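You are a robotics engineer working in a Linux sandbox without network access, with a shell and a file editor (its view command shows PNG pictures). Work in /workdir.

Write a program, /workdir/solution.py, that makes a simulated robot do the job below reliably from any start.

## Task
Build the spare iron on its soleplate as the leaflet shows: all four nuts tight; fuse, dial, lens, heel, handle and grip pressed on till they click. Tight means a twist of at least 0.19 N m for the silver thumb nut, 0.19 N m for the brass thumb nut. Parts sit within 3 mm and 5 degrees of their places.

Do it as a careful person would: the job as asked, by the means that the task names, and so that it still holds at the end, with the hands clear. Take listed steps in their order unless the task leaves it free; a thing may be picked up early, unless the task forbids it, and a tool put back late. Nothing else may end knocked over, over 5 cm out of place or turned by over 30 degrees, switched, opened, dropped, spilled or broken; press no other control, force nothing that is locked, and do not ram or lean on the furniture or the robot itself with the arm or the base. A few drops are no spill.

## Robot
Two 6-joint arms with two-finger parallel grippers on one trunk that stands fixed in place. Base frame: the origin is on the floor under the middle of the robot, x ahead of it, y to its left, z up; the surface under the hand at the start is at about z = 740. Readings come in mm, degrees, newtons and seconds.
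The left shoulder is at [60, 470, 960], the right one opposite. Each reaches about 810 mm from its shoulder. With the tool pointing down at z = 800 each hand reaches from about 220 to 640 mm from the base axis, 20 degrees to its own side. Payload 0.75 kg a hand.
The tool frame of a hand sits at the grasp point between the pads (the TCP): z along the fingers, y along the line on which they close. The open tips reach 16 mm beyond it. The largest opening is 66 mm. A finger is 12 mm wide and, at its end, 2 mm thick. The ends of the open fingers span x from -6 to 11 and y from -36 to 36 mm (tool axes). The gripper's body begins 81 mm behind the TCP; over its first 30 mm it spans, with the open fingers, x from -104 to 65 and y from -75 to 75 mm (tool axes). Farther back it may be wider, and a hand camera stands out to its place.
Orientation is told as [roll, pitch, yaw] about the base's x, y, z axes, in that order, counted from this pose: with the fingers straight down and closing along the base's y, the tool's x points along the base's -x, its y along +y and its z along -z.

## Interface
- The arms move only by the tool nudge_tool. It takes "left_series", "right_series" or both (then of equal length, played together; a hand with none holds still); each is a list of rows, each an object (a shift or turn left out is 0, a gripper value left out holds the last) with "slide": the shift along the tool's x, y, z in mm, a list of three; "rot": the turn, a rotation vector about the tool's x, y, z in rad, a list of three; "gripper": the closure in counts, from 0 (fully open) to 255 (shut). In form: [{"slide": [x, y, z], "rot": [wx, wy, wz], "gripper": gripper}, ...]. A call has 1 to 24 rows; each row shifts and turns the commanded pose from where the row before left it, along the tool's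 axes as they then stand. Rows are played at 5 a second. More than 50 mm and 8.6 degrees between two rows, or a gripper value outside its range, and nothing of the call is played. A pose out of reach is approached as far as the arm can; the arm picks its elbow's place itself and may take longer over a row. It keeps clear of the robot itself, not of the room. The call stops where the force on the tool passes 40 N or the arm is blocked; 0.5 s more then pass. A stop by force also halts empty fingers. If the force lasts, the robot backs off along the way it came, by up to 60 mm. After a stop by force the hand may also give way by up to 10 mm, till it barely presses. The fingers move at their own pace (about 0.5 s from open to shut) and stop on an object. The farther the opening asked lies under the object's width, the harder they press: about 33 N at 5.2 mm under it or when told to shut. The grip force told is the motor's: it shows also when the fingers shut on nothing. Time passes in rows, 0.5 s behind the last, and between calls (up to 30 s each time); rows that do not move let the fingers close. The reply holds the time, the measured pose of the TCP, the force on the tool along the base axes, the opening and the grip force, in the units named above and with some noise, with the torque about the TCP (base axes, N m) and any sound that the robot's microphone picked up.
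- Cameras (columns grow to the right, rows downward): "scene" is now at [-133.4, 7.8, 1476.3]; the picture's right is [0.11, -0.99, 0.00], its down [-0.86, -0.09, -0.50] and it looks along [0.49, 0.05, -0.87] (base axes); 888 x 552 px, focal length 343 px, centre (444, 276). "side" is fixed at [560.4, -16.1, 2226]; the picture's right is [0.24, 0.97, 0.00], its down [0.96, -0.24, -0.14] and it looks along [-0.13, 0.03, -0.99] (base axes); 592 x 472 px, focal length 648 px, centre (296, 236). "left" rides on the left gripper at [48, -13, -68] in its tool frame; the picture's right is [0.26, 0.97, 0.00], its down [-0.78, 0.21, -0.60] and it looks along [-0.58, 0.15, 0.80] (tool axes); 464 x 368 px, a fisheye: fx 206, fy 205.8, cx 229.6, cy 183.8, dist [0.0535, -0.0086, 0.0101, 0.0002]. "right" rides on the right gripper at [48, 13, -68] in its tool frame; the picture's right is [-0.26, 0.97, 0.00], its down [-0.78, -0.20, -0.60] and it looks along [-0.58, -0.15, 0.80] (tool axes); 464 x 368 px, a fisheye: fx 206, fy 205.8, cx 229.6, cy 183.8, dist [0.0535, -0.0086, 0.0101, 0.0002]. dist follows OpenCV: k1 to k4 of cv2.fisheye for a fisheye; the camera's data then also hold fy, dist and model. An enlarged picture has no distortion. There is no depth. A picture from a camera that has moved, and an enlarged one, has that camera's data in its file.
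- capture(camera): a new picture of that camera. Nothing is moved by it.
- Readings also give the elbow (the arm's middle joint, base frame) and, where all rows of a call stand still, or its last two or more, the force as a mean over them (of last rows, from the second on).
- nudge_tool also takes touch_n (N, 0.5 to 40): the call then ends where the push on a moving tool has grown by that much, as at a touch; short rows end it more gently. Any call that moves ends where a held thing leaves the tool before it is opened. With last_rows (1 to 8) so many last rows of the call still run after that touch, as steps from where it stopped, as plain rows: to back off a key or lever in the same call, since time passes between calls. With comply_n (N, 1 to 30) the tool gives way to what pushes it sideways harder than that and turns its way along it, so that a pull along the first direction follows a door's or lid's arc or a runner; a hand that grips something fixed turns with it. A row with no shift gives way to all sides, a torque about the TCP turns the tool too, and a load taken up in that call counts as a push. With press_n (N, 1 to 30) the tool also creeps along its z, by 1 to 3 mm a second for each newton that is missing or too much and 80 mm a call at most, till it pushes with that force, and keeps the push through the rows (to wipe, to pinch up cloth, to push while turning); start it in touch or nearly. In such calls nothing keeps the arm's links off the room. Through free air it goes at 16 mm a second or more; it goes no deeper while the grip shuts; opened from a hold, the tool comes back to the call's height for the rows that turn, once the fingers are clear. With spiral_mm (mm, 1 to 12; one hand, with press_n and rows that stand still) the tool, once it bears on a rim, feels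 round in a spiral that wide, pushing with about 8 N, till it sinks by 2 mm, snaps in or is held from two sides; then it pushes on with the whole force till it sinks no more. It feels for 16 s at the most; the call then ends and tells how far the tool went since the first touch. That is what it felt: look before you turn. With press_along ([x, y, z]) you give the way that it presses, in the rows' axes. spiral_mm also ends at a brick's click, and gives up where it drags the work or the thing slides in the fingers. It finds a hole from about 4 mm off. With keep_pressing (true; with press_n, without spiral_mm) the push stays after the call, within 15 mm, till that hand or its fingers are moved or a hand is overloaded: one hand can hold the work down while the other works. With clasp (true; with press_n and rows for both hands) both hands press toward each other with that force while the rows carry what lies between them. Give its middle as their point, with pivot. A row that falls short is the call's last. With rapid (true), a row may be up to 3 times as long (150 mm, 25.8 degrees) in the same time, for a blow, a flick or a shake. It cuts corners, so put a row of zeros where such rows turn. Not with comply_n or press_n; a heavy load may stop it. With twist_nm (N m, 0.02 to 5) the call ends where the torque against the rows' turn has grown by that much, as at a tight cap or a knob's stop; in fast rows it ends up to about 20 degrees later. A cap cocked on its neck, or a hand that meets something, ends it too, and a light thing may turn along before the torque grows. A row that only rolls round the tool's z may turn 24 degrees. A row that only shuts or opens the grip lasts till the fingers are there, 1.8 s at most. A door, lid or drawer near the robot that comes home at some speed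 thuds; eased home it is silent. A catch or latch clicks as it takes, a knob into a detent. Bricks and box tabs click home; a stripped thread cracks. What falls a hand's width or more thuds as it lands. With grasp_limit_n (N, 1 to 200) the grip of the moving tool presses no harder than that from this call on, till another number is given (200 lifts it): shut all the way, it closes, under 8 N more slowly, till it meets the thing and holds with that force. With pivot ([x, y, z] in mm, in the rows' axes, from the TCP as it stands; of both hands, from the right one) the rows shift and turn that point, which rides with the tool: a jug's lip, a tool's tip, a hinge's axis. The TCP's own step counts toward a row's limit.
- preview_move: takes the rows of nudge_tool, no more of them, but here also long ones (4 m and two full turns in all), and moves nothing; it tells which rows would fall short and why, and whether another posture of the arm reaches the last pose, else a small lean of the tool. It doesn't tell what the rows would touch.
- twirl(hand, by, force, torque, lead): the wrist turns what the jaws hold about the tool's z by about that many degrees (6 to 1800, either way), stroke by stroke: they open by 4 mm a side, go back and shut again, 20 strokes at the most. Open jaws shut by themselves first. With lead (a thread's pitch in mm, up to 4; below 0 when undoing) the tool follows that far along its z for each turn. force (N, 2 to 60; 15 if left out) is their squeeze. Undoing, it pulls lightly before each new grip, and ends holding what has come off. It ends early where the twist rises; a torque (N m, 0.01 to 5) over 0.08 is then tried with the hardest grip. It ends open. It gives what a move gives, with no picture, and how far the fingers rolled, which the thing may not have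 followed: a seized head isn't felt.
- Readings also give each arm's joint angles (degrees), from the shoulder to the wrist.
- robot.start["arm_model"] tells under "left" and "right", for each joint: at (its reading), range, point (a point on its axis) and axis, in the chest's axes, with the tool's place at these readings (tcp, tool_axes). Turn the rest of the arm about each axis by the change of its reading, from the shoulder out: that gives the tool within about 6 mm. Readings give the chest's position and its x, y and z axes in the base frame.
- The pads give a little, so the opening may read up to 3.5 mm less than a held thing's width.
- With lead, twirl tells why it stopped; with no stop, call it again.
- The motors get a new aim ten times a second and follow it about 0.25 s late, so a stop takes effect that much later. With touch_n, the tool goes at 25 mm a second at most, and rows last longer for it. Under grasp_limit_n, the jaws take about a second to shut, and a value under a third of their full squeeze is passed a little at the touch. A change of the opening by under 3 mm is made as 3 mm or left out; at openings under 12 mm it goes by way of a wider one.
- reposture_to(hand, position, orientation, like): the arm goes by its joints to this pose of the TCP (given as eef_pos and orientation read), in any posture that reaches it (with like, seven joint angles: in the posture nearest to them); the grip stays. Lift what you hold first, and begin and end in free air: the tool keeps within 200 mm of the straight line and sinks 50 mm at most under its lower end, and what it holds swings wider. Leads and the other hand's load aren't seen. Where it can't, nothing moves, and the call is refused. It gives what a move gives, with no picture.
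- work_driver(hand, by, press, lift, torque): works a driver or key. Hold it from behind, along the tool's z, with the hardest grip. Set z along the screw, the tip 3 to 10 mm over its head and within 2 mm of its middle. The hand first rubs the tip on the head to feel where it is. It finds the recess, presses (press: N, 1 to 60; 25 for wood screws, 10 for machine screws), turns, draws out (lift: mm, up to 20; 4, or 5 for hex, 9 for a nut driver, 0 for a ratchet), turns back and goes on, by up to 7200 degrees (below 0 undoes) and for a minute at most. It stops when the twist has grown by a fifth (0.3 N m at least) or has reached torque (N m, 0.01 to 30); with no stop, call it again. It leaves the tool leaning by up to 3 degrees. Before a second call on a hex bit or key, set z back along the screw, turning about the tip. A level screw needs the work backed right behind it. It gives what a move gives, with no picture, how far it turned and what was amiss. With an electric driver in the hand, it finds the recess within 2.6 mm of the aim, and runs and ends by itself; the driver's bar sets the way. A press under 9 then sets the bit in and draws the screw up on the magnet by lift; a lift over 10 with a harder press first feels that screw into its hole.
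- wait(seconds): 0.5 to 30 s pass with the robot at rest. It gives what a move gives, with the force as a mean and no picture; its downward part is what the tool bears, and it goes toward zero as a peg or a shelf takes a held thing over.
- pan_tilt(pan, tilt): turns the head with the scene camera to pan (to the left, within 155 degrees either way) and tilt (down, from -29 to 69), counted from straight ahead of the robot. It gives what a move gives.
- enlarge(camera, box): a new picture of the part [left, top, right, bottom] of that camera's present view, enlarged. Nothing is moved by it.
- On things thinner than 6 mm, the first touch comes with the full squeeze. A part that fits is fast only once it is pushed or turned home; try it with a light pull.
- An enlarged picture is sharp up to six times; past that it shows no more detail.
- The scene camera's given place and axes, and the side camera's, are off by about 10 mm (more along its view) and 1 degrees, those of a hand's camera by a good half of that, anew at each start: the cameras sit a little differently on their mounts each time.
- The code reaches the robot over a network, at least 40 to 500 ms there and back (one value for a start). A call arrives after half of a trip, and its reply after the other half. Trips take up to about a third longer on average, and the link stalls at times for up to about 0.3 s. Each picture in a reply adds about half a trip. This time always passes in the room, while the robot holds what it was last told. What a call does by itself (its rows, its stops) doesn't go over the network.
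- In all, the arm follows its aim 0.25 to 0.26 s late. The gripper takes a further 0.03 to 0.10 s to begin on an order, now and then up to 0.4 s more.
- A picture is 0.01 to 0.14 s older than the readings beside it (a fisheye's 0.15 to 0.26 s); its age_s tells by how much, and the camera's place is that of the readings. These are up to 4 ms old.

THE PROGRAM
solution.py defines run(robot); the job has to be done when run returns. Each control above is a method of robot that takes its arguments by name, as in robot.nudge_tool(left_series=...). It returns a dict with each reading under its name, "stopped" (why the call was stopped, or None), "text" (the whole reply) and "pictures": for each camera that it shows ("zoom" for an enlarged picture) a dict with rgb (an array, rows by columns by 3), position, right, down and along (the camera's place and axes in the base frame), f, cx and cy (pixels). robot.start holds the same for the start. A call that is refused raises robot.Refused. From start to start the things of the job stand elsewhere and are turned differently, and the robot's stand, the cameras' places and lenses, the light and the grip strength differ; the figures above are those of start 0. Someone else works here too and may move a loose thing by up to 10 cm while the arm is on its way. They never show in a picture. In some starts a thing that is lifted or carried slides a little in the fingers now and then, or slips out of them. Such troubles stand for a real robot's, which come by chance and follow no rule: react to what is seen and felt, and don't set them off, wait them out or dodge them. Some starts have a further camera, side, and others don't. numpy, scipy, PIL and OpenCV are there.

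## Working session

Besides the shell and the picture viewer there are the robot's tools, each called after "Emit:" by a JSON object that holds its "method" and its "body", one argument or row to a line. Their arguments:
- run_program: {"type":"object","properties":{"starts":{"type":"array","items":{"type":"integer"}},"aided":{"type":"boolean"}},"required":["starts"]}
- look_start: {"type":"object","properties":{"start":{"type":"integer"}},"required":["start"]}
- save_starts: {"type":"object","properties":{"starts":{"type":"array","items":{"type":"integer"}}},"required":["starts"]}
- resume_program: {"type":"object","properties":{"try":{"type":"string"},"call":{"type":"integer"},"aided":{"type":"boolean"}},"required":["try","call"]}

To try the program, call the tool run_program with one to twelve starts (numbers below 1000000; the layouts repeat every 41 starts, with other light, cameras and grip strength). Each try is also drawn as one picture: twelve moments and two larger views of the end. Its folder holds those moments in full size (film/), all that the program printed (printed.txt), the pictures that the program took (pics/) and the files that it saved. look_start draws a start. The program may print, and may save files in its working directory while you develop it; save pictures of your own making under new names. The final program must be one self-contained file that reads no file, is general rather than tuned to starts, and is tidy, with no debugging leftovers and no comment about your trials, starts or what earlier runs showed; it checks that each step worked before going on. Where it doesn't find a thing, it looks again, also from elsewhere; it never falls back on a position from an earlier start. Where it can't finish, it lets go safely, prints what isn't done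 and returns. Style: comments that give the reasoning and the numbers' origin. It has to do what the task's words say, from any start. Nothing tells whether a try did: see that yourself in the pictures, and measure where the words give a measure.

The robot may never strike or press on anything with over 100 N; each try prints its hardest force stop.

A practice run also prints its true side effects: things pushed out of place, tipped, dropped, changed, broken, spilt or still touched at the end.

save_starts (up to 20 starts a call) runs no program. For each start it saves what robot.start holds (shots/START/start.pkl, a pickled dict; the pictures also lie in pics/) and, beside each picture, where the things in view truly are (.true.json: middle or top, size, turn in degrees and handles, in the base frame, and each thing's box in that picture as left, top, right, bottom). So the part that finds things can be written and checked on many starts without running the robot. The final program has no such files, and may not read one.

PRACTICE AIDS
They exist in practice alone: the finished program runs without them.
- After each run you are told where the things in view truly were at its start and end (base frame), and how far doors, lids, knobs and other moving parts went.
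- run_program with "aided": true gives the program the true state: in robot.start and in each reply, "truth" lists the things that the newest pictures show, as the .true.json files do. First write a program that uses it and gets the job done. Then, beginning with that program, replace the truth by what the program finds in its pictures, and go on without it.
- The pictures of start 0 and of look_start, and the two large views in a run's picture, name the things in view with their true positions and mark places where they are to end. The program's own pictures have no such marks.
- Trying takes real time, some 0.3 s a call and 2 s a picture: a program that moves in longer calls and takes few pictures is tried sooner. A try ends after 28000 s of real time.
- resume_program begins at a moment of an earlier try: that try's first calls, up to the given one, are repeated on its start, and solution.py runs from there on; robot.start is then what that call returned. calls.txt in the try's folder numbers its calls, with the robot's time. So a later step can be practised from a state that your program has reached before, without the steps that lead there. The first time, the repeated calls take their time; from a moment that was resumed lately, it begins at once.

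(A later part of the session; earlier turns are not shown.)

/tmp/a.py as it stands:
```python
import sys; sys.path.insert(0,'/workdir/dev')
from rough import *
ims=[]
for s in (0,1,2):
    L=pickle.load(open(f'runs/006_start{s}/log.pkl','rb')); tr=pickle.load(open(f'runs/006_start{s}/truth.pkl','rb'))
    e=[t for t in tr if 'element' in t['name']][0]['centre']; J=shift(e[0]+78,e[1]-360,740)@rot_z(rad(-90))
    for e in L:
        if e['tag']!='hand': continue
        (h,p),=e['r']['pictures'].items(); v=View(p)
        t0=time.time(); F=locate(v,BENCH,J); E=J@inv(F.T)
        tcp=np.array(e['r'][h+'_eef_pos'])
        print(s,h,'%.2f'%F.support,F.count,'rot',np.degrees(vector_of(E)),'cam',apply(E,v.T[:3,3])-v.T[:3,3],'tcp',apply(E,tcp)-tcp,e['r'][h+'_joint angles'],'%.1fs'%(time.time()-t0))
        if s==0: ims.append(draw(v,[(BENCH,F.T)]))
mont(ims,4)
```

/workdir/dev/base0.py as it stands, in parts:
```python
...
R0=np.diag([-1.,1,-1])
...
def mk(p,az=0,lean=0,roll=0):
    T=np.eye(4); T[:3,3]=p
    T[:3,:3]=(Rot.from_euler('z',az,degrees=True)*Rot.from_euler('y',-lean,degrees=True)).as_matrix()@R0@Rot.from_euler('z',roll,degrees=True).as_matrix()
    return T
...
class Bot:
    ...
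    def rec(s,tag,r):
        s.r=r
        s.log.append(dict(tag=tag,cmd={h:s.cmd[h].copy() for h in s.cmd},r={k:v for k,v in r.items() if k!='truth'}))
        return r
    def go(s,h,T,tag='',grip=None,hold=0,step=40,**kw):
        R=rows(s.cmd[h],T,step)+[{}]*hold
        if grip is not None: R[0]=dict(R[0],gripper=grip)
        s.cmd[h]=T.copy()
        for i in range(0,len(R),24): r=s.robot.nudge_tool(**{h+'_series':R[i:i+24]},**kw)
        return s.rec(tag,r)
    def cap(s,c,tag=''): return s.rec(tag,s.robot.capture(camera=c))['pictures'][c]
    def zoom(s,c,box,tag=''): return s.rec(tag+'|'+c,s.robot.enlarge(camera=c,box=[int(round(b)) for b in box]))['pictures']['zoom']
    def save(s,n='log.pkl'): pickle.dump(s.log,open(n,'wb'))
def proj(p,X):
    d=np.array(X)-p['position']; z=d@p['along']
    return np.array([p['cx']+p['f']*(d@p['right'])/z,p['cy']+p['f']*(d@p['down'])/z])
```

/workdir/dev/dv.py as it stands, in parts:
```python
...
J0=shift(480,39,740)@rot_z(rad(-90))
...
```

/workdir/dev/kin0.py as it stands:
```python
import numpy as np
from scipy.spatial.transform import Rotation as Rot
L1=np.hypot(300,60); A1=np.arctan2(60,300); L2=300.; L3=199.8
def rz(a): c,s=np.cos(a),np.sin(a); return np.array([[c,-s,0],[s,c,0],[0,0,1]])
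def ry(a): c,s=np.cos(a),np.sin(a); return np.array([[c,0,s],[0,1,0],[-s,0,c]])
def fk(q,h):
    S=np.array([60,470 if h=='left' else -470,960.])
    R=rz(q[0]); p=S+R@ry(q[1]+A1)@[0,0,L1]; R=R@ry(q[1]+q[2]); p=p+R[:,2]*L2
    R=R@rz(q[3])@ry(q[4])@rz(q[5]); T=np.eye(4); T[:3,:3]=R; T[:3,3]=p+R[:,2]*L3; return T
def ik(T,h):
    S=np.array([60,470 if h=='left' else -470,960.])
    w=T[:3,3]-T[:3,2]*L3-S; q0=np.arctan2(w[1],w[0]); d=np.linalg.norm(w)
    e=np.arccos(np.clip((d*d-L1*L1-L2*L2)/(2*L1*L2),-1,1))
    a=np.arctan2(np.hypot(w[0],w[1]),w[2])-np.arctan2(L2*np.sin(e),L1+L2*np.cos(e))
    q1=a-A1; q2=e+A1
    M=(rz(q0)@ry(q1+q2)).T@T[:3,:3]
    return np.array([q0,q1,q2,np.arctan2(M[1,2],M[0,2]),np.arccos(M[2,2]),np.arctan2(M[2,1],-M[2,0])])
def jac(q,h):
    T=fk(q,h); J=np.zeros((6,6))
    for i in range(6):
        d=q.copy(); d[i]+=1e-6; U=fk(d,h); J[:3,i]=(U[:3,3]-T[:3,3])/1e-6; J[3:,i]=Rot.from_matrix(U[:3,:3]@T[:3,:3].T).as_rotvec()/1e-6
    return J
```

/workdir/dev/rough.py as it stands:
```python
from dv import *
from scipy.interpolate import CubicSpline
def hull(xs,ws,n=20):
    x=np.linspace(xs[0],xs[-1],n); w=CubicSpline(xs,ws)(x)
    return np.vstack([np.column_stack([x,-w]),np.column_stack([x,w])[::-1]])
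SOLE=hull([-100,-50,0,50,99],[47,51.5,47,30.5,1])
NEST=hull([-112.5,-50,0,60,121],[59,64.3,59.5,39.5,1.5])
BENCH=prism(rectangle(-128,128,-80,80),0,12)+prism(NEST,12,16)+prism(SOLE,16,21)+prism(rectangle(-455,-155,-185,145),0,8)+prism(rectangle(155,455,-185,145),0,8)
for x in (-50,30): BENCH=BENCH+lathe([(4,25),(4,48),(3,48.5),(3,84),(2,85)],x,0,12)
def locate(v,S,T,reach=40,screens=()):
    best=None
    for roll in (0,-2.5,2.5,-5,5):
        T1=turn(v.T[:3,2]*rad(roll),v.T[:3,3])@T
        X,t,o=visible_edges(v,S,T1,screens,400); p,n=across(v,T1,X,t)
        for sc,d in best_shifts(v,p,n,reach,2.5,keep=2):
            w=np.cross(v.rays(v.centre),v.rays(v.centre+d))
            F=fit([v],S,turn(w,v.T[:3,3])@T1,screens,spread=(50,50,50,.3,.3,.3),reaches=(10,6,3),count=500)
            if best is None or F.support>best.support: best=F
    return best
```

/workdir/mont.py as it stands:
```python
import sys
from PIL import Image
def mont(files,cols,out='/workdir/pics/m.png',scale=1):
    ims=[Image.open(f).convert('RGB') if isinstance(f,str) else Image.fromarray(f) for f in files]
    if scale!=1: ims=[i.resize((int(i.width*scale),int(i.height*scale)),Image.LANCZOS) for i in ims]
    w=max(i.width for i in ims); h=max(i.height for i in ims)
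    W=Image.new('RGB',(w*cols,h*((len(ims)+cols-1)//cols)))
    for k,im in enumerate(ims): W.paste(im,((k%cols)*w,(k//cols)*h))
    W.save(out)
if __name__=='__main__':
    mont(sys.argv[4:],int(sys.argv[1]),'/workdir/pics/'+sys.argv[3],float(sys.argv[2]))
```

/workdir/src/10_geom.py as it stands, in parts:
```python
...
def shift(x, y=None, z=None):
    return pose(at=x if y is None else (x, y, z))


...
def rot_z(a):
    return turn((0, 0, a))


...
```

View /workdir/pics/m.png

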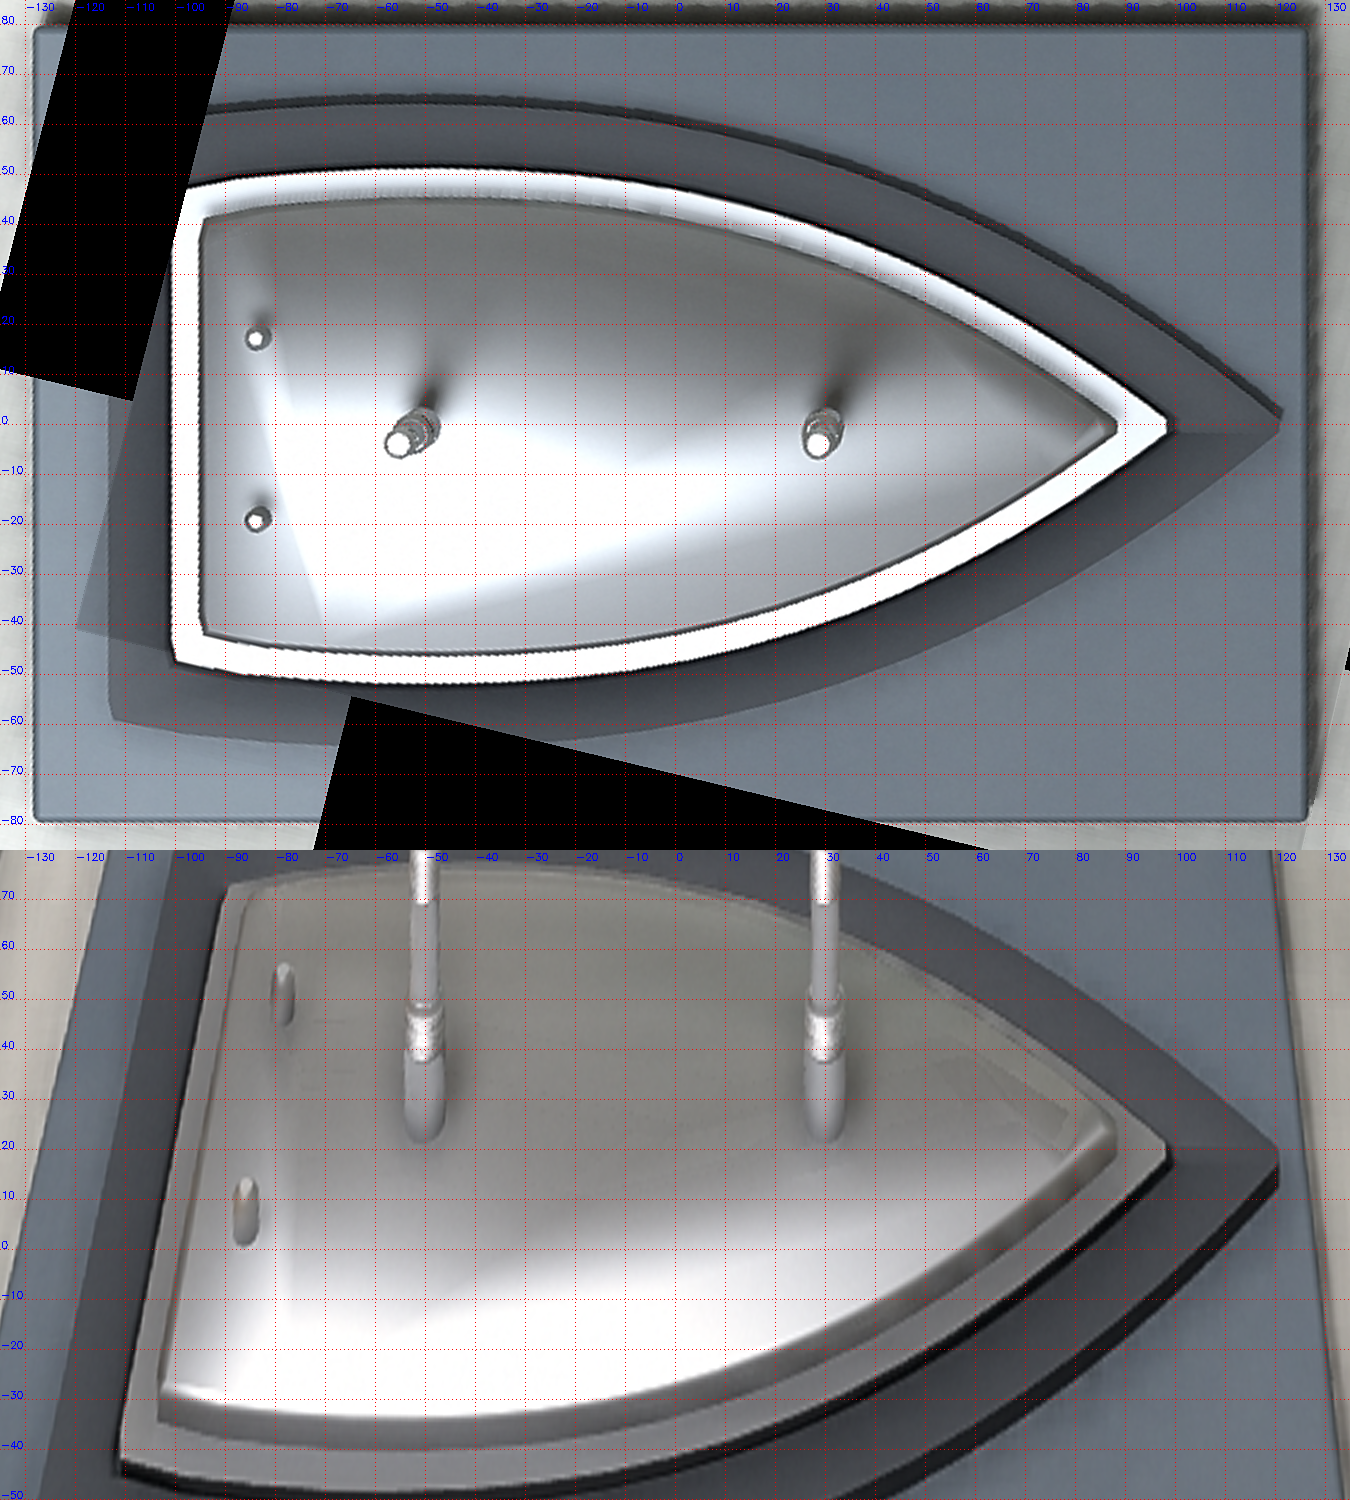

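```bash
cd /workdir; sed -i "s/    for e in L:/    for e0,e in zip(L,L[1:]):/; s/e\['r'\]\[h+/e0['r'][h+/g; s/mont(ims,4)/mont(ims,4,'pics\/k1.png')/" /tmp/a.py; python3 /tmp/a.py
```

```text
0 left 0.31 486 rot [-3.3   0.42  3.91] cam [ 5.43 -3.66  6.39] tcp [ 5.11 -4.29  6.19] [18.1, 9.5, 0.0, 110.4, 0.3, 60.6, -0.1] 0.2s
0 left 0.47 478 rot [-3.76  0.04  3.93] cam [1.36 0.19 6.2 ] tcp [2.2  0.99 6.99] [24.1, 22.3, 0.0, 97.2, -0.1, 46.4, 0.2] 0.2s
0 left 0.51 475 rot [-3.68 -0.18  3.19] cam [-2.65  2.81  1.46] tcp [-0.21  4.08  4.35] [44.7, 33.0, 0.0, 85.4, -0.1, 32.7, 0.4] 0.2s
0 left 0.44 460 rot [-3.13  0.09  4.12] cam [0.08 2.09 1.45] tcp [1.82 6.42 2.68] [47.6, 38.5, 0.0, 82.9, -30.6, 24.1, 42.9] 0.2s
0 left 0.44 474 rot [-3.71  2.    3.98] cam [1.53 3.07 8.21] tcp [ 5.09  3.89 11.12] [38.3, 37.0, 0.0, 83.9, 30.9, 34.6, -52.3] 0.2s
0 right 0.30 472 rot [ 1.77  0.37 -2.61] cam [ 3.16 -3.31  1.02] tcp [ 3.07 -3.36  0.96] [24.7, 13.0, 0.0, 106.3, 0.2, 61.3, -0.2] 0.2s
0 right 0.40 468 rot [ 1.02  1.65 -3.11] cam [4.39 0.75 2.67] tcp [ 3.76 -1.54  1.24] [28.7, 26.0, 0.0, 91.6, 0.4, 48.4, -0.3] 0.2s
0 right 0.54 483 rot [ 1.67  1.33 -2.78] cam [ 2.87 -2.86  2.76] tcp [ 4.23 -4.71  2.69] [47.9, 39.2, 0.0, 74.3, 0.0, 37.4, 0.1] 0.2s
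0 right 0.48 457 rot [ 1.92  2.03 -2.31] cam [ 2.38 -6.35  2.87] tcp [ 2.72 -8.54  1.23] [50.7, 44.4, 0.0, 71.7, -25.3, 28.9, 36.8] 0.2s
0 right 0.55 476 rot [ 1.94  0.97 -2.57] cam [ 5.69 -1.55  0.96] tcp [ 8.23 -2.09  2.67] [41.9, 43.3, 0.0, 73.1, 27.4, 38.5, -47.9] 0.2s
1 left 0.44 492 rot [ 2.91 -2.17  0.88] cam [ -1.95 -18.62  -3.57] tcp [  0.51 -14.45  -1.44] [10.1, 7.8, 0.0, 113.5, 0.4, 59.0, -0.4] 0.2s
1 left 0.61 480 rot [-0.31 -4.03  1.7 ] cam [-10.69  -5.8   -9.9 ] tcp [-6.8  -4.16 -5.31] [18.2, 19.1, 0.0, 102.2, 0.3, 44.5, -0.3] 0.2s
1 left 0.59 469 rot [-2.57 -1.27  0.29] cam [-2.75  0.83 -3.33] tcp [-1.78 -0.38 -0.11] [40.9, 27.3, 0.0, 95.7, -0.3, 27.8, 0.6] 0.2s
1 left 0.52 462 rot [-3.05  0.2  -1.52] cam [-6.99 -1.03 -1.42] tcp [-7.71 -4.23 -0.38] [44.5, 33.1, 0.0, 93.1, -38.1, 20.1, 51.5] 0.2s
1 left 0.48 468 rot [-0.83 -1.26  1.63] cam [-0.52  2.37 -3.53] tcp [ 1.99  3.16 -1.64] [34.1, 31.6, 0.0, 94.1, 35.9, 31.0, -58.2] 0.2s
1 right 0.22 470 rot [-0.17  0.52 -0.5 ] cam [ 8.22 -2.75 -6.37] tcp [ 7.72 -3.36 -6.83] [31.3, 16.7, 0.0, 100.6, 0.2, 63.2, 0.3] 0.2s
1 right 0.27 467 rot [-1.34 -5.14 -4.43] cam [-19.63   5.48  -8.11] tcp [-13.2   -0.6   -3.01] [33.7, 30.5, 0.0, 84.1, 0.2, 51.2, 0.1] 0.2s
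1 right 0.43 475 rot [-0.11  1.86 -1.4 ] cam [12.55  1.85 -0.1 ] tcp [12.5   0.38 -2.05] [50.7, 47.9, 0.0, 58.2, -0.1, 44.9, 0.3] 0.2s
1 right 0.36 456 rot [-0.63  0.32 -1.39] cam [ 8.48  0.86 -1.44] tcp [ 9.17 -1.18 -2.22] [53.2, 53.5, 0.0, 54.5, -20.2, 36.3, 30.6] 0.2s
1 right 0.35 458 rot [-0.76 -3.19 -0.96] cam [-1.39  0.68 -6.49] tcp [ 1.6  -0.3  -5.59] [45.1, 51.6, 0.0, 56.4, 23.4, 45.7, -42.4] 0.2s
2 left 0.26 486 rot [ 0.99 -1.15 -2.23] cam [ 2.95  1.5  -4.9 ] tcp [ 4.08  0.78 -4.03] [22.1, 20.7, 0.0, 94.2, 0.5, 65.7, -0.3] 0.2s
2 left 0.46 469 rot [ 0.56 -1.52 -2.38] cam [ 5.66  5.   -4.52] tcp [ 6.37  2.95 -3.05] [26.4, 34.6, 0.0, 76.3, 0.5, 55.2, -0.2] 0.2s
2 left 0.54 469 rot [ 0.37 -1.88 -2.05] cam [ 7.18  0.48 -3.61] tcp [ 6.78 -1.49 -1.88] [44.4, 47.2, 0.0, 59.2, 0.6, 44.7, -0.4] 0.2s
2 left 0.40 448 rot [-0.02 -1.98 -2.11] cam [ 3.59  4.62 -3.21] tcp [ 3.26  1.82 -0.59] [47.2, 52.7, 0.0, 55.4, -19.3, 35.6, 29.8] 0.2s
2 left 0.44 468 rot [ 0.14 -2.5  -1.36] cam [ 6.75 -2.   -4.39] tcp [ 6.5  -2.83 -2.89] [39.2, 51.4, 0.0, 56.5, 23.8, 45.9, -42.2] 0.2s
2 right 0.26 481 rot [ 0.39 -0.65  1.99] cam [1.83 2.65 6.54] tcp [2.58 4.82 7.1 ] [15.4, 17.8, 0.0, 98.9, 0.2, 64.0, -0.4] 0.2s
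2 right 0.40 471 rot [ 0.68  2.95 -0.56] cam [ 1.77 -4.38  3.94] tcp [-1.04 -4.3   0.88] [21.5, 30.3, 0.0, 84.2, 0.3, 51.4, 0.0] 0.2s
2 right 0.51 483 rot [-0.82  2.07  0.51] cam [ 7.94 -7.98  3.05] tcp [ 6.19 -7.96  0.18] [41.1, 39.9, 0.0, 73.3, -0.2, 37.8, 0.3] 0.2s
2 right 0.41 461 rot [-2.26  1.01 -0.44] cam [ 3.74 -8.46  1.85] tcp [  3.47 -10.05  -0.4 ] [44.1, 45.5, 0.0, 70.3, -24.5, 28.8, 36.0] 0.2s
2 right 0.52 476 rot [0.99 1.51 1.5 ] cam [ 8.21 -5.62  1.66] tcp [ 5.63 -3.97  1.69] [35.3, 44.0, 0.0, 72.0, 27.4, 39.0, -47.5] 0.2s
```

View /workdir/pics/k1.png

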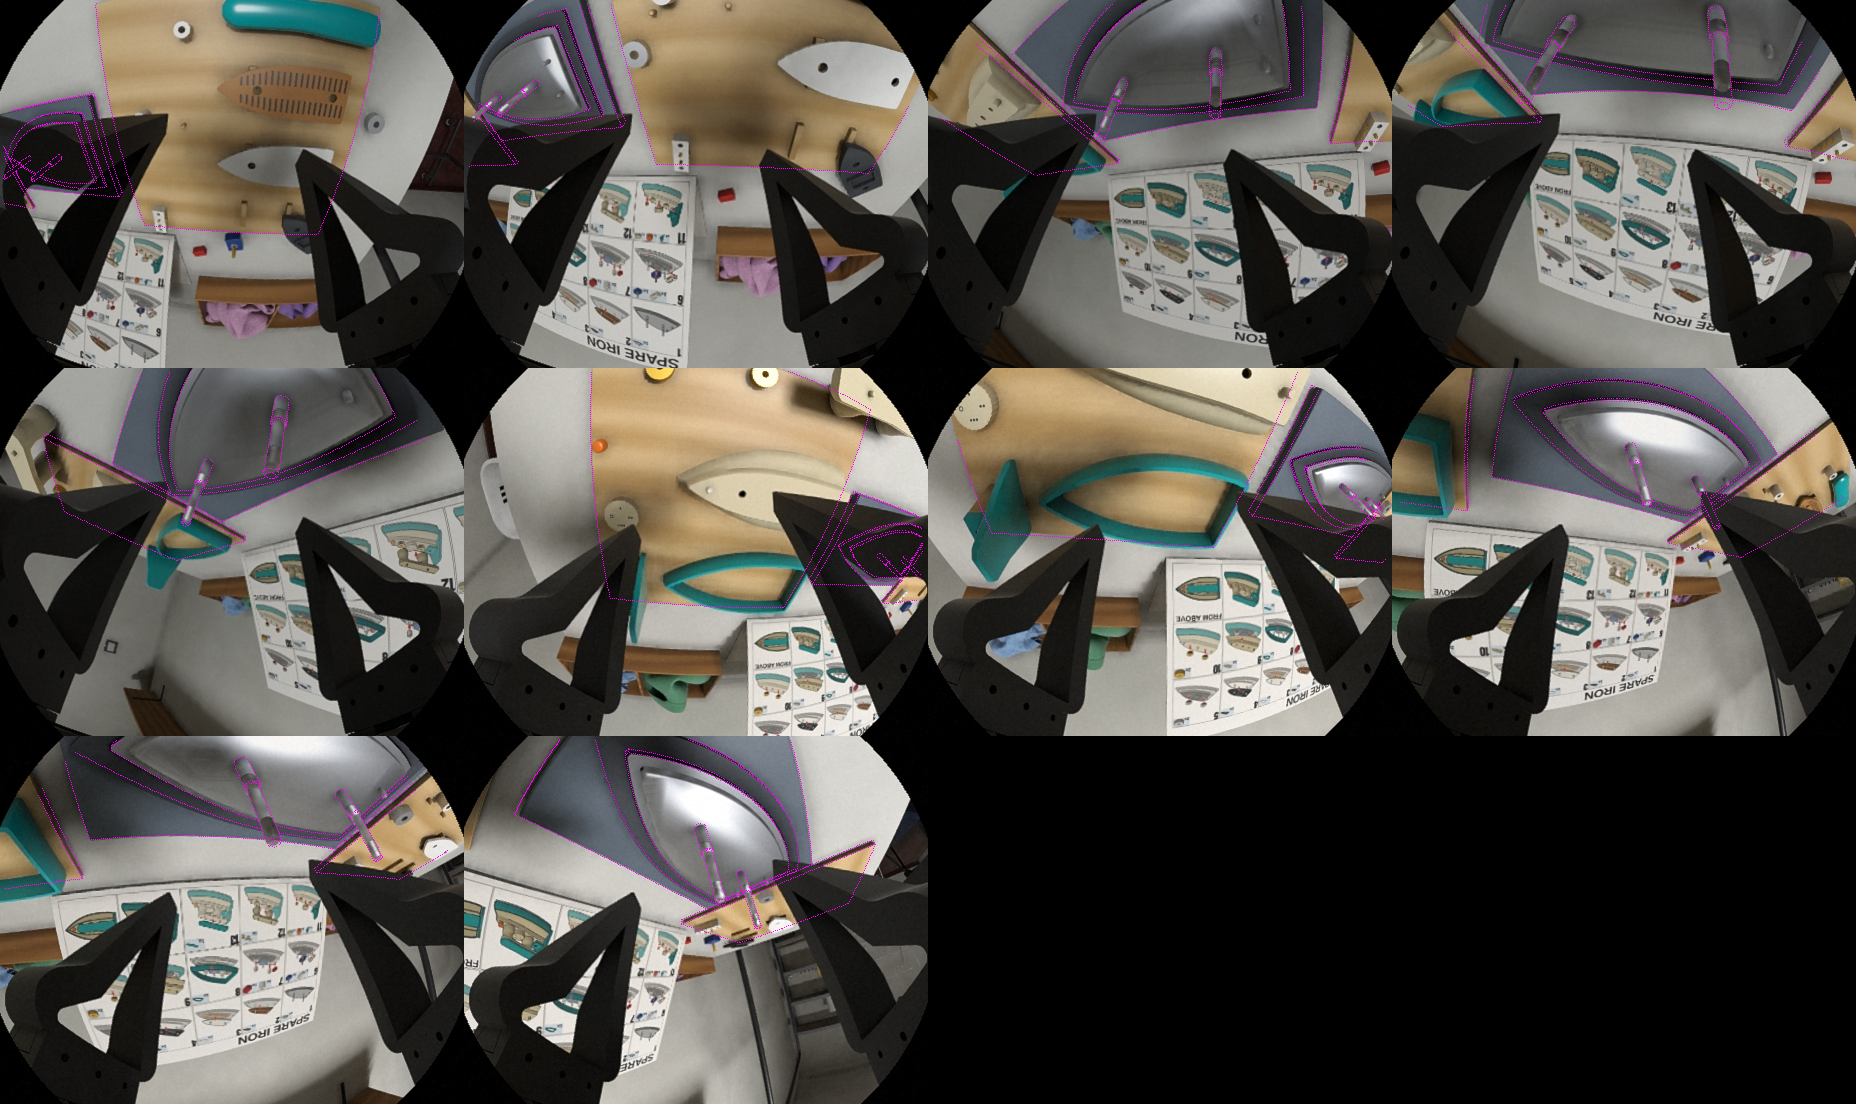

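```bash
cd /workdir
cat > dev/e3.py <<'EOF'
def fish(p,X):
    d=np.array(X)-p['position']; P=np.array([d@p['right'],d@p['down'],d@p['along']]); r=np.hypot(P[0],P[1]); a=np.arctan2(r,P[2])
    return np.array([p['cx'],p['cy']])+P[:2]/r*a*(1+.0535*a*a)*p['f']
def run(robot):
    b=Bot(robot)
    for h in b.cmd: b.cmd[h][:3,:3]=R0
    b.go('right',mk([230,-520,1050]))
    b.rec('pt',robot.pan_tilt(pan=15,tilt=42))
    sc=b.cap('scene','scene')
    P=np.array([400,150,1020.]); los=P-sc['position']; los/=np.linalg.norm(los)
    z=np.cross(los,[0,0,1]); z/=np.linalg.norm(z)
    b.go('left',mk(P+[0,50,0],-50,40))
    for k,(x,g) in enumerate(((los,0),(np.cross(z,los),0),(np.cross(z,los),255),(-np.cross(z,los),0))):
        if k==3: b.go('left',T0)
        T=np.eye(4); T[:3,:3]=np.column_stack([x,np.cross(z,x),z]); T[:3,3]=P
        if k==0: T0=T
        b.go('left',T,grip=g,hold=4); print(b.r['left_joint angles'],b.r['left_width'],b.r['left_eef_pos'])
        c=proj(sc,P-z*100); b.zoom('scene',[c[0]-105,c[1]-65,c[0]+105,c[1]+65],'grip')
    b.go('left',T0)
    b.go('left',mk([400,200,950],-40,10))
    for g in (0,60,120,180,220,255):
        b.go('left',b.cmd['left'],grip=g,hold=3); print(g,b.r['left_width'],b.r['left_finger_force'])
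        if g in (0,180,255): b.cap('left','fingers')
    b.go('left',b.cmd['left'],grip=0)
    def look(h,X,daz,lean,size,dist=150,zmin=835):
        S=np.array([60,470 if h=='left' else -470]); d=np.array(X[:2])-S; az=np.degrees(np.arctan2(d[1],d[0]))
        T=mk([0,0,0],az+daz,lean); cam=np.array([48,-13 if h=='left' else 13,-68.])
        aim=np.array([-0.3,0.13 if h=='left' else -0.13,0.95])
        while True:
            T[:3,3]=X-T[:3,:3]@(cam+aim*dist)
            if T[2,3]>zmin and np.linalg.norm(T[:3,3]-200*T[:3,2]-[*S,960])<595: break
            dist+=5
            if dist>400: print('skip',X); return
        U=b.cmd[h].copy(); U[2,3]=max(U[2,3],900); V=T.copy(); V[2,3]=max(V[2,3],900)
        b.go(h,U); b.go(h,V); b.go(h,T,hold=4)
        p=b.cap(h,'hand'); c=fish(p,X); w=size/2/dist*206+12
        b.zoom(h,[max(c[0]-w,0),max(c[1]-w,0),c[0]+w,c[1]+w],'close')
    for a in (([480,89,795],0,40,70),([480,9,790],20,45,70),([480,120,770],-25,40,70),([598,235,760],0,40,55),([650,353,760],0,40,50),([687,290,748],10,35,30),([616,468,760],0,25,140),([478,209,755],0,30,30),([432,243,757],30,35,25),([323,415,765],50,35,160),([402,399,758],0,30,140)):
        look('left',np.array(a[0],float),*a[1:],zmin=835 if a[0][1]<150 else 800)
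    b.go('left',mk([330,400,1000]))
    b.go('left',mk([230,520,1050]))
    for a in (([570,-375,790],-20,45,110),([570,-375,790],40,40,110),([470,-380,755],0,35,45),([394,-403,755],0,35,20),([424,-270,770],-20,45,130),([424,-170,770],-35,45,120),([300,-135,775],-35,45,160),([560,-200,760],-20,40,160),([317,-348,753],0,25,30)):
        look('right',np.array(a[0],float),*a[1:],zmin=850 if a[0][0]>550 else 835)
    b.save()
EOF
cat dev/base0.py dev/e3.py > solution.py
```

```text
(no output)
```

Emit:
{"method": "run_program", "body": {
  "starts": [0]
}}

```text
start 0: the program crashed; ended at 39 s after 30 calls; force stops 0; side effects: none; picture: runs/007_start0/film.png
truly, at the start (base frame, mm): brown heating element middle [402.0, 399.0, 758.0], turned -90.0 degrees; white insulating plate middle [490.0, 399.0, 758.0], turned -90.0 degrees; black pressure plate middle [616.0, 468.0, 758.0], turned -137.0 degrees; white spacer middle [342.0, 298.0, 756.0], turned -132.0 degrees; white spacer middle [432.0, 243.0, 756.0], turned 146.0 degrees; blue thermostat middle [650.0, 353.0, 760.0], turned 104.0 degrees; white terminal block middle [598.0, 235.0, 758.0], turned -96.0 degrees; teal skirt middle [560.0, -228.0, 760.0], turned -90.0 degrees; cream hood middle [424.0, -225.0, 767.0], turned -90.0 degrees; silver thumb nut middle [426.0, 520.0, 745.0], turned -102.0 degrees; silver thumb nut middle [478.0, 209.0, 753.0], turned 37.0 degrees; red fuse middle [687.0, 290.0, 747.0], turned 23.0 degrees; brass thumb nut middle [317.0, -348.0, 753.0], turned 31.0 degrees; brass thumb nut middle [308.0, -255.0, 753.0], turned -27.0 degrees; heat dial middle [470.0, -380.0, 754.0], turned -90.0 degrees; orange lamp lens middle [394.0, -403.0, 754.0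], turned -134.0 degrees
truly, at the end (base frame, mm): brown heating element middle [402.0, 399.0, 758.0], turned -90.0 degrees; white insulating plate middle [490.0, 399.0, 758.0], turned -90.0 degrees; black pressure plate middle [616.0, 468.0, 758.0], turned -137.0 degrees; white spacer middle [342.0, 298.0, 756.0], turned -132.0 degrees; white spacer middle [432.0, 243.0, 756.0], turned 146.0 degrees; blue thermostat middle [650.0, 353.0, 760.0], turned 104.0 degrees; white terminal block middle [598.0, 235.0, 758.0], turned -96.0 degrees; teal skirt middle [560.0, -228.0, 760.0], turned -90.0 degrees; cream hood middle [424.0, -225.0, 767.0], turned -90.0 degrees; silver thumb nut middle [426.0, 520.0, 745.0], turned -102.0 degrees; silver thumb nut middle [478.0, 209.0, 753.0], turned 37.0 degrees; red fuse middle [687.0, 290.0, 747.0], turned 23.0 degrees; brass thumb nut middle [317.0, -348.0, 753.0], turned 31.0 degrees; brass thumb nut middle [308.0, -255.0, 753.0], turned -27.0 degrees; heat dial middle [470.0, -380.0, 754.0], turned -90.0 degrees; orange lamp lens middle [394.0, -403.0, 754.0], turned -134.0 degrees
[25.5, 2.1, 0.0, 129.8, 118.7, 50.1, -175.5] 65.9 [398.0, 160.2, 1026.4]
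[25.2, 2.2, 0.0, 129.4, 117.5, 50.1, -175.2] 65.9 [398.7, 160.8, 1026.4]
[25.2, 2.3, 0.0, 129.3, 117.6, 50.2, -175.2] 0.0 [399.0, 160.6, 1026.6]
[25.1, 2.5, 0.0, 129.3, 118.2, 50.5, 4.1] 65.9 [400.4, 160.3, 1026.9]
0 65.9 0.0
60 49.9 0.1
120 35.1 0.0
180 19.1 0.1
220 10.1 0.0
255 0.0 25.8
Traceback (most recent call last):
  File "solution.py", line 75, in run
    look('left',np.array(a[0],float),*a[1:],zmin=835 if a[0][1]<150 else 800)
    ~~~~^^^^^^^^^^^^^^^^^^^^^^^^^^^^^^^^^^^^^^^^^^^^^^^^^^^^^^^^^^^^^^^^^^^^^
  File "solution.py", line 73, in look
    b.zoom(h,[max(c[0]-w,0),max(c[1]-w,0),c[0]+w,c[1]+w],'close')
    ~~~~~~^^^^^^^^^^^^^^^^^^^^^^^^^^^^^^^^^^^^^^^^^^^^^^^^^^^^^^^
  File "solution.py", line 32, in zoom
    def zoom(s,c,box,tag=''): return s.rec(tag+'|'+c,s.robot.enlarge(camera=c,box=[int(round(b)) for b in box]))['pictures']['zoom']
                                                     ~~~~~~~~~~~~~~~^^^^^^^^^^^^^^^^^^^^^^^^^^^^^^^^^^^^^^^^^^^
Refused: 460 is not a number from 0 to 368
```

```bash
cd /workdir; d=$(ls -d runs/* | tail -1); echo $d; cat > /tmp/a.py <<EOF
import sys; sys.path.insert(0,'/workdir/dev')
from dv import *
L=pickle.load(open('$d/log.pkl','rb'))
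g=lambda t:[list(e['r']['pictures'].values())[0]['rgb'] for e in L if e['tag'].startswith(t)]
mont(g('grip'),2,'pics/g1.png'); mont(g('close'),4,'pics/g2.png',0.95); mont(g('fingers'),3,'pics/g3.png')
EOF
python3 /tmp/a.py
```

```text
runs/007_start0Traceback (most recent call last):
  File "/tmp/a.py", line 3, in <module>
    L=pickle.load(open('runs/007_start0/log.pkl','rb'))
                  ~~~~^^^^^^^^^^^^^^^^^^^^^^^^^^^^^^^^
FileNotFoundError: [Errno 2] No such file or directory: 'runs/007_start0/log.pkl'
```

```bash
cd /workdir; python3 - <<'EOF'
s=open('dev/e3.py').read()
a=s.index("    b.go('left',mk(P+[0,50,0],-50,40))"); b=s.index("    for g in (0,60,120")
s=s[:a]+'''    def goq(h,q,**kw):
        q0=ik(b.cmd[h],h); n=int(np.abs(q-q0).max()/0.3)+1
        for i in range(1,n+1): b.go(h,fk(q0+(q-q0)*i/n,h),**(kw if i==n else {}))
    T=np.eye(4); x=-los; T[:3,:3]=np.column_stack([x,np.cross(z,x),z]); T[:3,3]=P; q=ik(T,'left'); print(np.degrees(q))
    for d,g in ((0,0),(90,0),(-90,0),(0,255)):
        goq('left',q+np.radians([0,0,0,0,0,d]),grip=g,hold=4); print(b.r['left_joint angles'],b.r['left_width'],b.r['left_eef_pos'])
        c=proj(sc,P-z*100); b.zoom('scene',[c[0]-105,c[1]-65,c[0]+105,c[1]+65],'grip')
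    goq('left',ik(mk([400,200,950],-40,10),'left'))
'''+s[b:]
s=s.replace("c[0]+w,c[1]+w],'close')","min(c[0]+w,464),min(c[1]+w,368)],'close')")
open('dev/e3.py','w').write(s)
EOF
cat dev/base0.py dev/kin0.py dev/e3.py > solution.py
```

```text
(no output)
```

Emit:
{"method": "run_program", "body": {
  "starts": [0],
  "aided": true
}}

```text
start 0: the program crashed; ended at 151 s after 156 calls; force stops 0; side effects: none; picture: runs/008_start0/film.png
truly, at the start (base frame, mm): brown heating element middle [402.0, 399.0, 758.0], turned -90.0 degrees; white insulating plate middle [490.0, 399.0, 758.0], turned -90.0 degrees; black pressure plate middle [616.0, 468.0, 758.0], turned -137.0 degrees; white spacer middle [342.0, 298.0, 756.0], turned -132.0 degrees; white spacer middle [432.0, 243.0, 756.0], turned 146.0 degrees; blue thermostat middle [650.0, 353.0, 760.0], turned 104.0 degrees; white terminal block middle [598.0, 235.0, 758.0], turned -96.0 degrees; teal skirt middle [560.0, -228.0, 760.0], turned -90.0 degrees; cream hood middle [424.0, -225.0, 767.0], turned -90.0 degrees; silver thumb nut middle [426.0, 520.0, 745.0], turned -102.0 degrees; silver thumb nut middle [478.0, 209.0, 753.0], turned 37.0 degrees; red fuse middle [687.0, 290.0, 747.0], turned 23.0 degrees; brass thumb nut middle [317.0, -348.0, 753.0], turned 31.0 degrees; brass thumb nut middle [308.0, -255.0, 753.0], turned -27.0 degrees; heat dial middle [470.0, -380.0, 754.0], turned -90.0 degrees; orange lamp lens middle [394.0, -403.0, 754.0], turned -134.0 degrees
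truly, at the end (base frame, mm): brown heating element middle [402.0, 399.0, 758.0], turned -90.0 degrees; white insulating plate middle [490.0, 399.0, 758.0], turned -90.0 degrees; black pressure plate middle [616.0, 468.0, 758.0], turned -137.0 degrees; white spacer middle [342.0, 298.0, 756.0], turned -132.0 degrees; white spacer middle [432.0, 243.0, 756.0], turned 146.0 degrees; blue thermostat middle [650.0, 353.0, 760.0], turned 104.0 degrees; white terminal block middle [598.0, 235.0, 758.0], turned -96.0 degrees; teal skirt middle [560.0, -228.0, 760.0], turned -90.0 degrees; cream hood middle [424.0, -225.0, 767.0], turned -90.0 degrees; silver thumb nut middle [426.0, 520.0, 745.0], turned -102.0 degrees; silver thumb nut middle [478.0, 209.0, 753.0], turned 37.0 degrees; red fuse middle [687.0, 290.0, 747.0], turned 23.0 degrees; brass thumb nut middle [317.0, -348.0, 753.0], turned 31.0 degrees; brass thumb nut middle [308.0, -255.0, 753.0], turned -27.0 degrees; heat dial middle [470.0, -380.0, 754.0], turned -90.0 degrees; orange lamp lens middle [394.0, -403.0, 754.0], turned -135.0 degrees
[ -23.25953712   11.26834203  126.60312822 -119.13186057   66.23528038
   11.79138595]
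[23.4, 12.2, 0.0, 125.9, 118.3, 66.0, -10.5] 65.9 [400.6, 147.6, 1014.2]
[23.4, 11.9, 0.0, 126.2, 118.8, 65.7, -100.3] 65.9 [401.0, 148.7, 1015.2]
[23.4, 11.7, 0.0, 126.3, 118.7, 65.6, 78.8] 65.9 [400.3, 149.0, 1016.3]
[23.4, 11.6, 0.0, 126.3, 118.6, 65.7, -10.6] 0.0 [399.9, 148.8, 1017.0]
0 65.9 0.0
60 49.9 0.0
120 35.1 0.1
180 19.1 0.1
220 10.1 0.1
255 0.0 25.8
Traceback (most recent call last):
  File "solution.py", line 100, in run
    look('right',np.array(a[0],float),*a[1:],zmin=850 if a[0][0]>550 else 835)
    ~~~~^^^^^^^^^^^^^^^^^^^^^^^^^^^^^^^^^^^^^^^^^^^^^^^^^^^^^^^^^^^^^^^^^^^^^^
  File "solution.py", line 94, in look
    b.zoom(h,[max(c[0]-w,0),max(c[1]-w,0),min(c[0]+w,464),min(c[1]+w,368)],'close')
    ~~~~~~^^^^^^^^^^^^^^^^^^^^^^^^^^^^^^^^^^^^^^^^^^^^^^^^^^^^^^^^^^^^^^^^^^^^^^^^^
  File "solution.py", line 32, in zoom
    def zoom(s,c,box,tag=''): return s.rec(tag+'|'+c,s.robot.enlarge(camera=c,box=[int(round(b)) for b in box]))['pictures']['zoom']
                                                     ~~~~~~~~~~~~~~~^^^^^^^^^^^^^^^^^^^^^^^^^^^^^^^^^^^^^^^^^^^
Refused: -68 is not a number from 0 to 368
```

```bash
cd /workdir; d=$(ls -d runs/* | tail -1); echo $d; sed -i "s#runs/007_start0#$d#" /tmp/a.py; python3 /tmp/a.py
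```

```text
runs/008_start0Traceback (most recent call last):
  File "/tmp/a.py", line 3, in <module>
    L=pickle.load(open('runs/008_start0/log.pkl','rb'))
                  ~~~~^^^^^^^^^^^^^^^^^^^^^^^^^^^^^^^^
FileNotFoundError: [Errno 2] No such file or directory: 'runs/008_start0/log.pkl'
```

```bash
cd /workdir; P=runs/008_start0/pics; ls $P/*.png | sed 's#.*/##' | tr '\n' ' '; Z=($P/*_zoom.png); python3 mont.py 2 1 g1.png ${Z[@]:0:4}; python3 mont.py 4 0.95 g2.png ${Z[@]:4}
```

```text
000_left.png 000_right.png 000_scene.png 000_side.png 003_scene.png 012_zoom.png 020_zoom.png 035_zoom.png 043_zoom.png 053_left.png 058_left.png 062_left.png 068_left.png 069_zoom.png 073_left.png 074_zoom.png 079_left.png 080_zoom.png 085_left.png 086_zoom.png 091_left.png 092_zoom.png 096_left.png 097_zoom.png 102_left.png 103_zoom.png 108_left.png 109_zoom.png 114_left.png 115_zoom.png 119_left.png 120_zoom.png 125_left.png 126_zoom.png 134_right.png 135_zoom.png 139_right.png 140_zoom.png 145_right.png 146_zoom.png 150_right.png 151_zoom.png 156_right.png 157_zoom.png 162_right.png 163_zoom.png 167_right.png 168_zoom.png 173_right.png 174_zoom.png 178_right.png 
```

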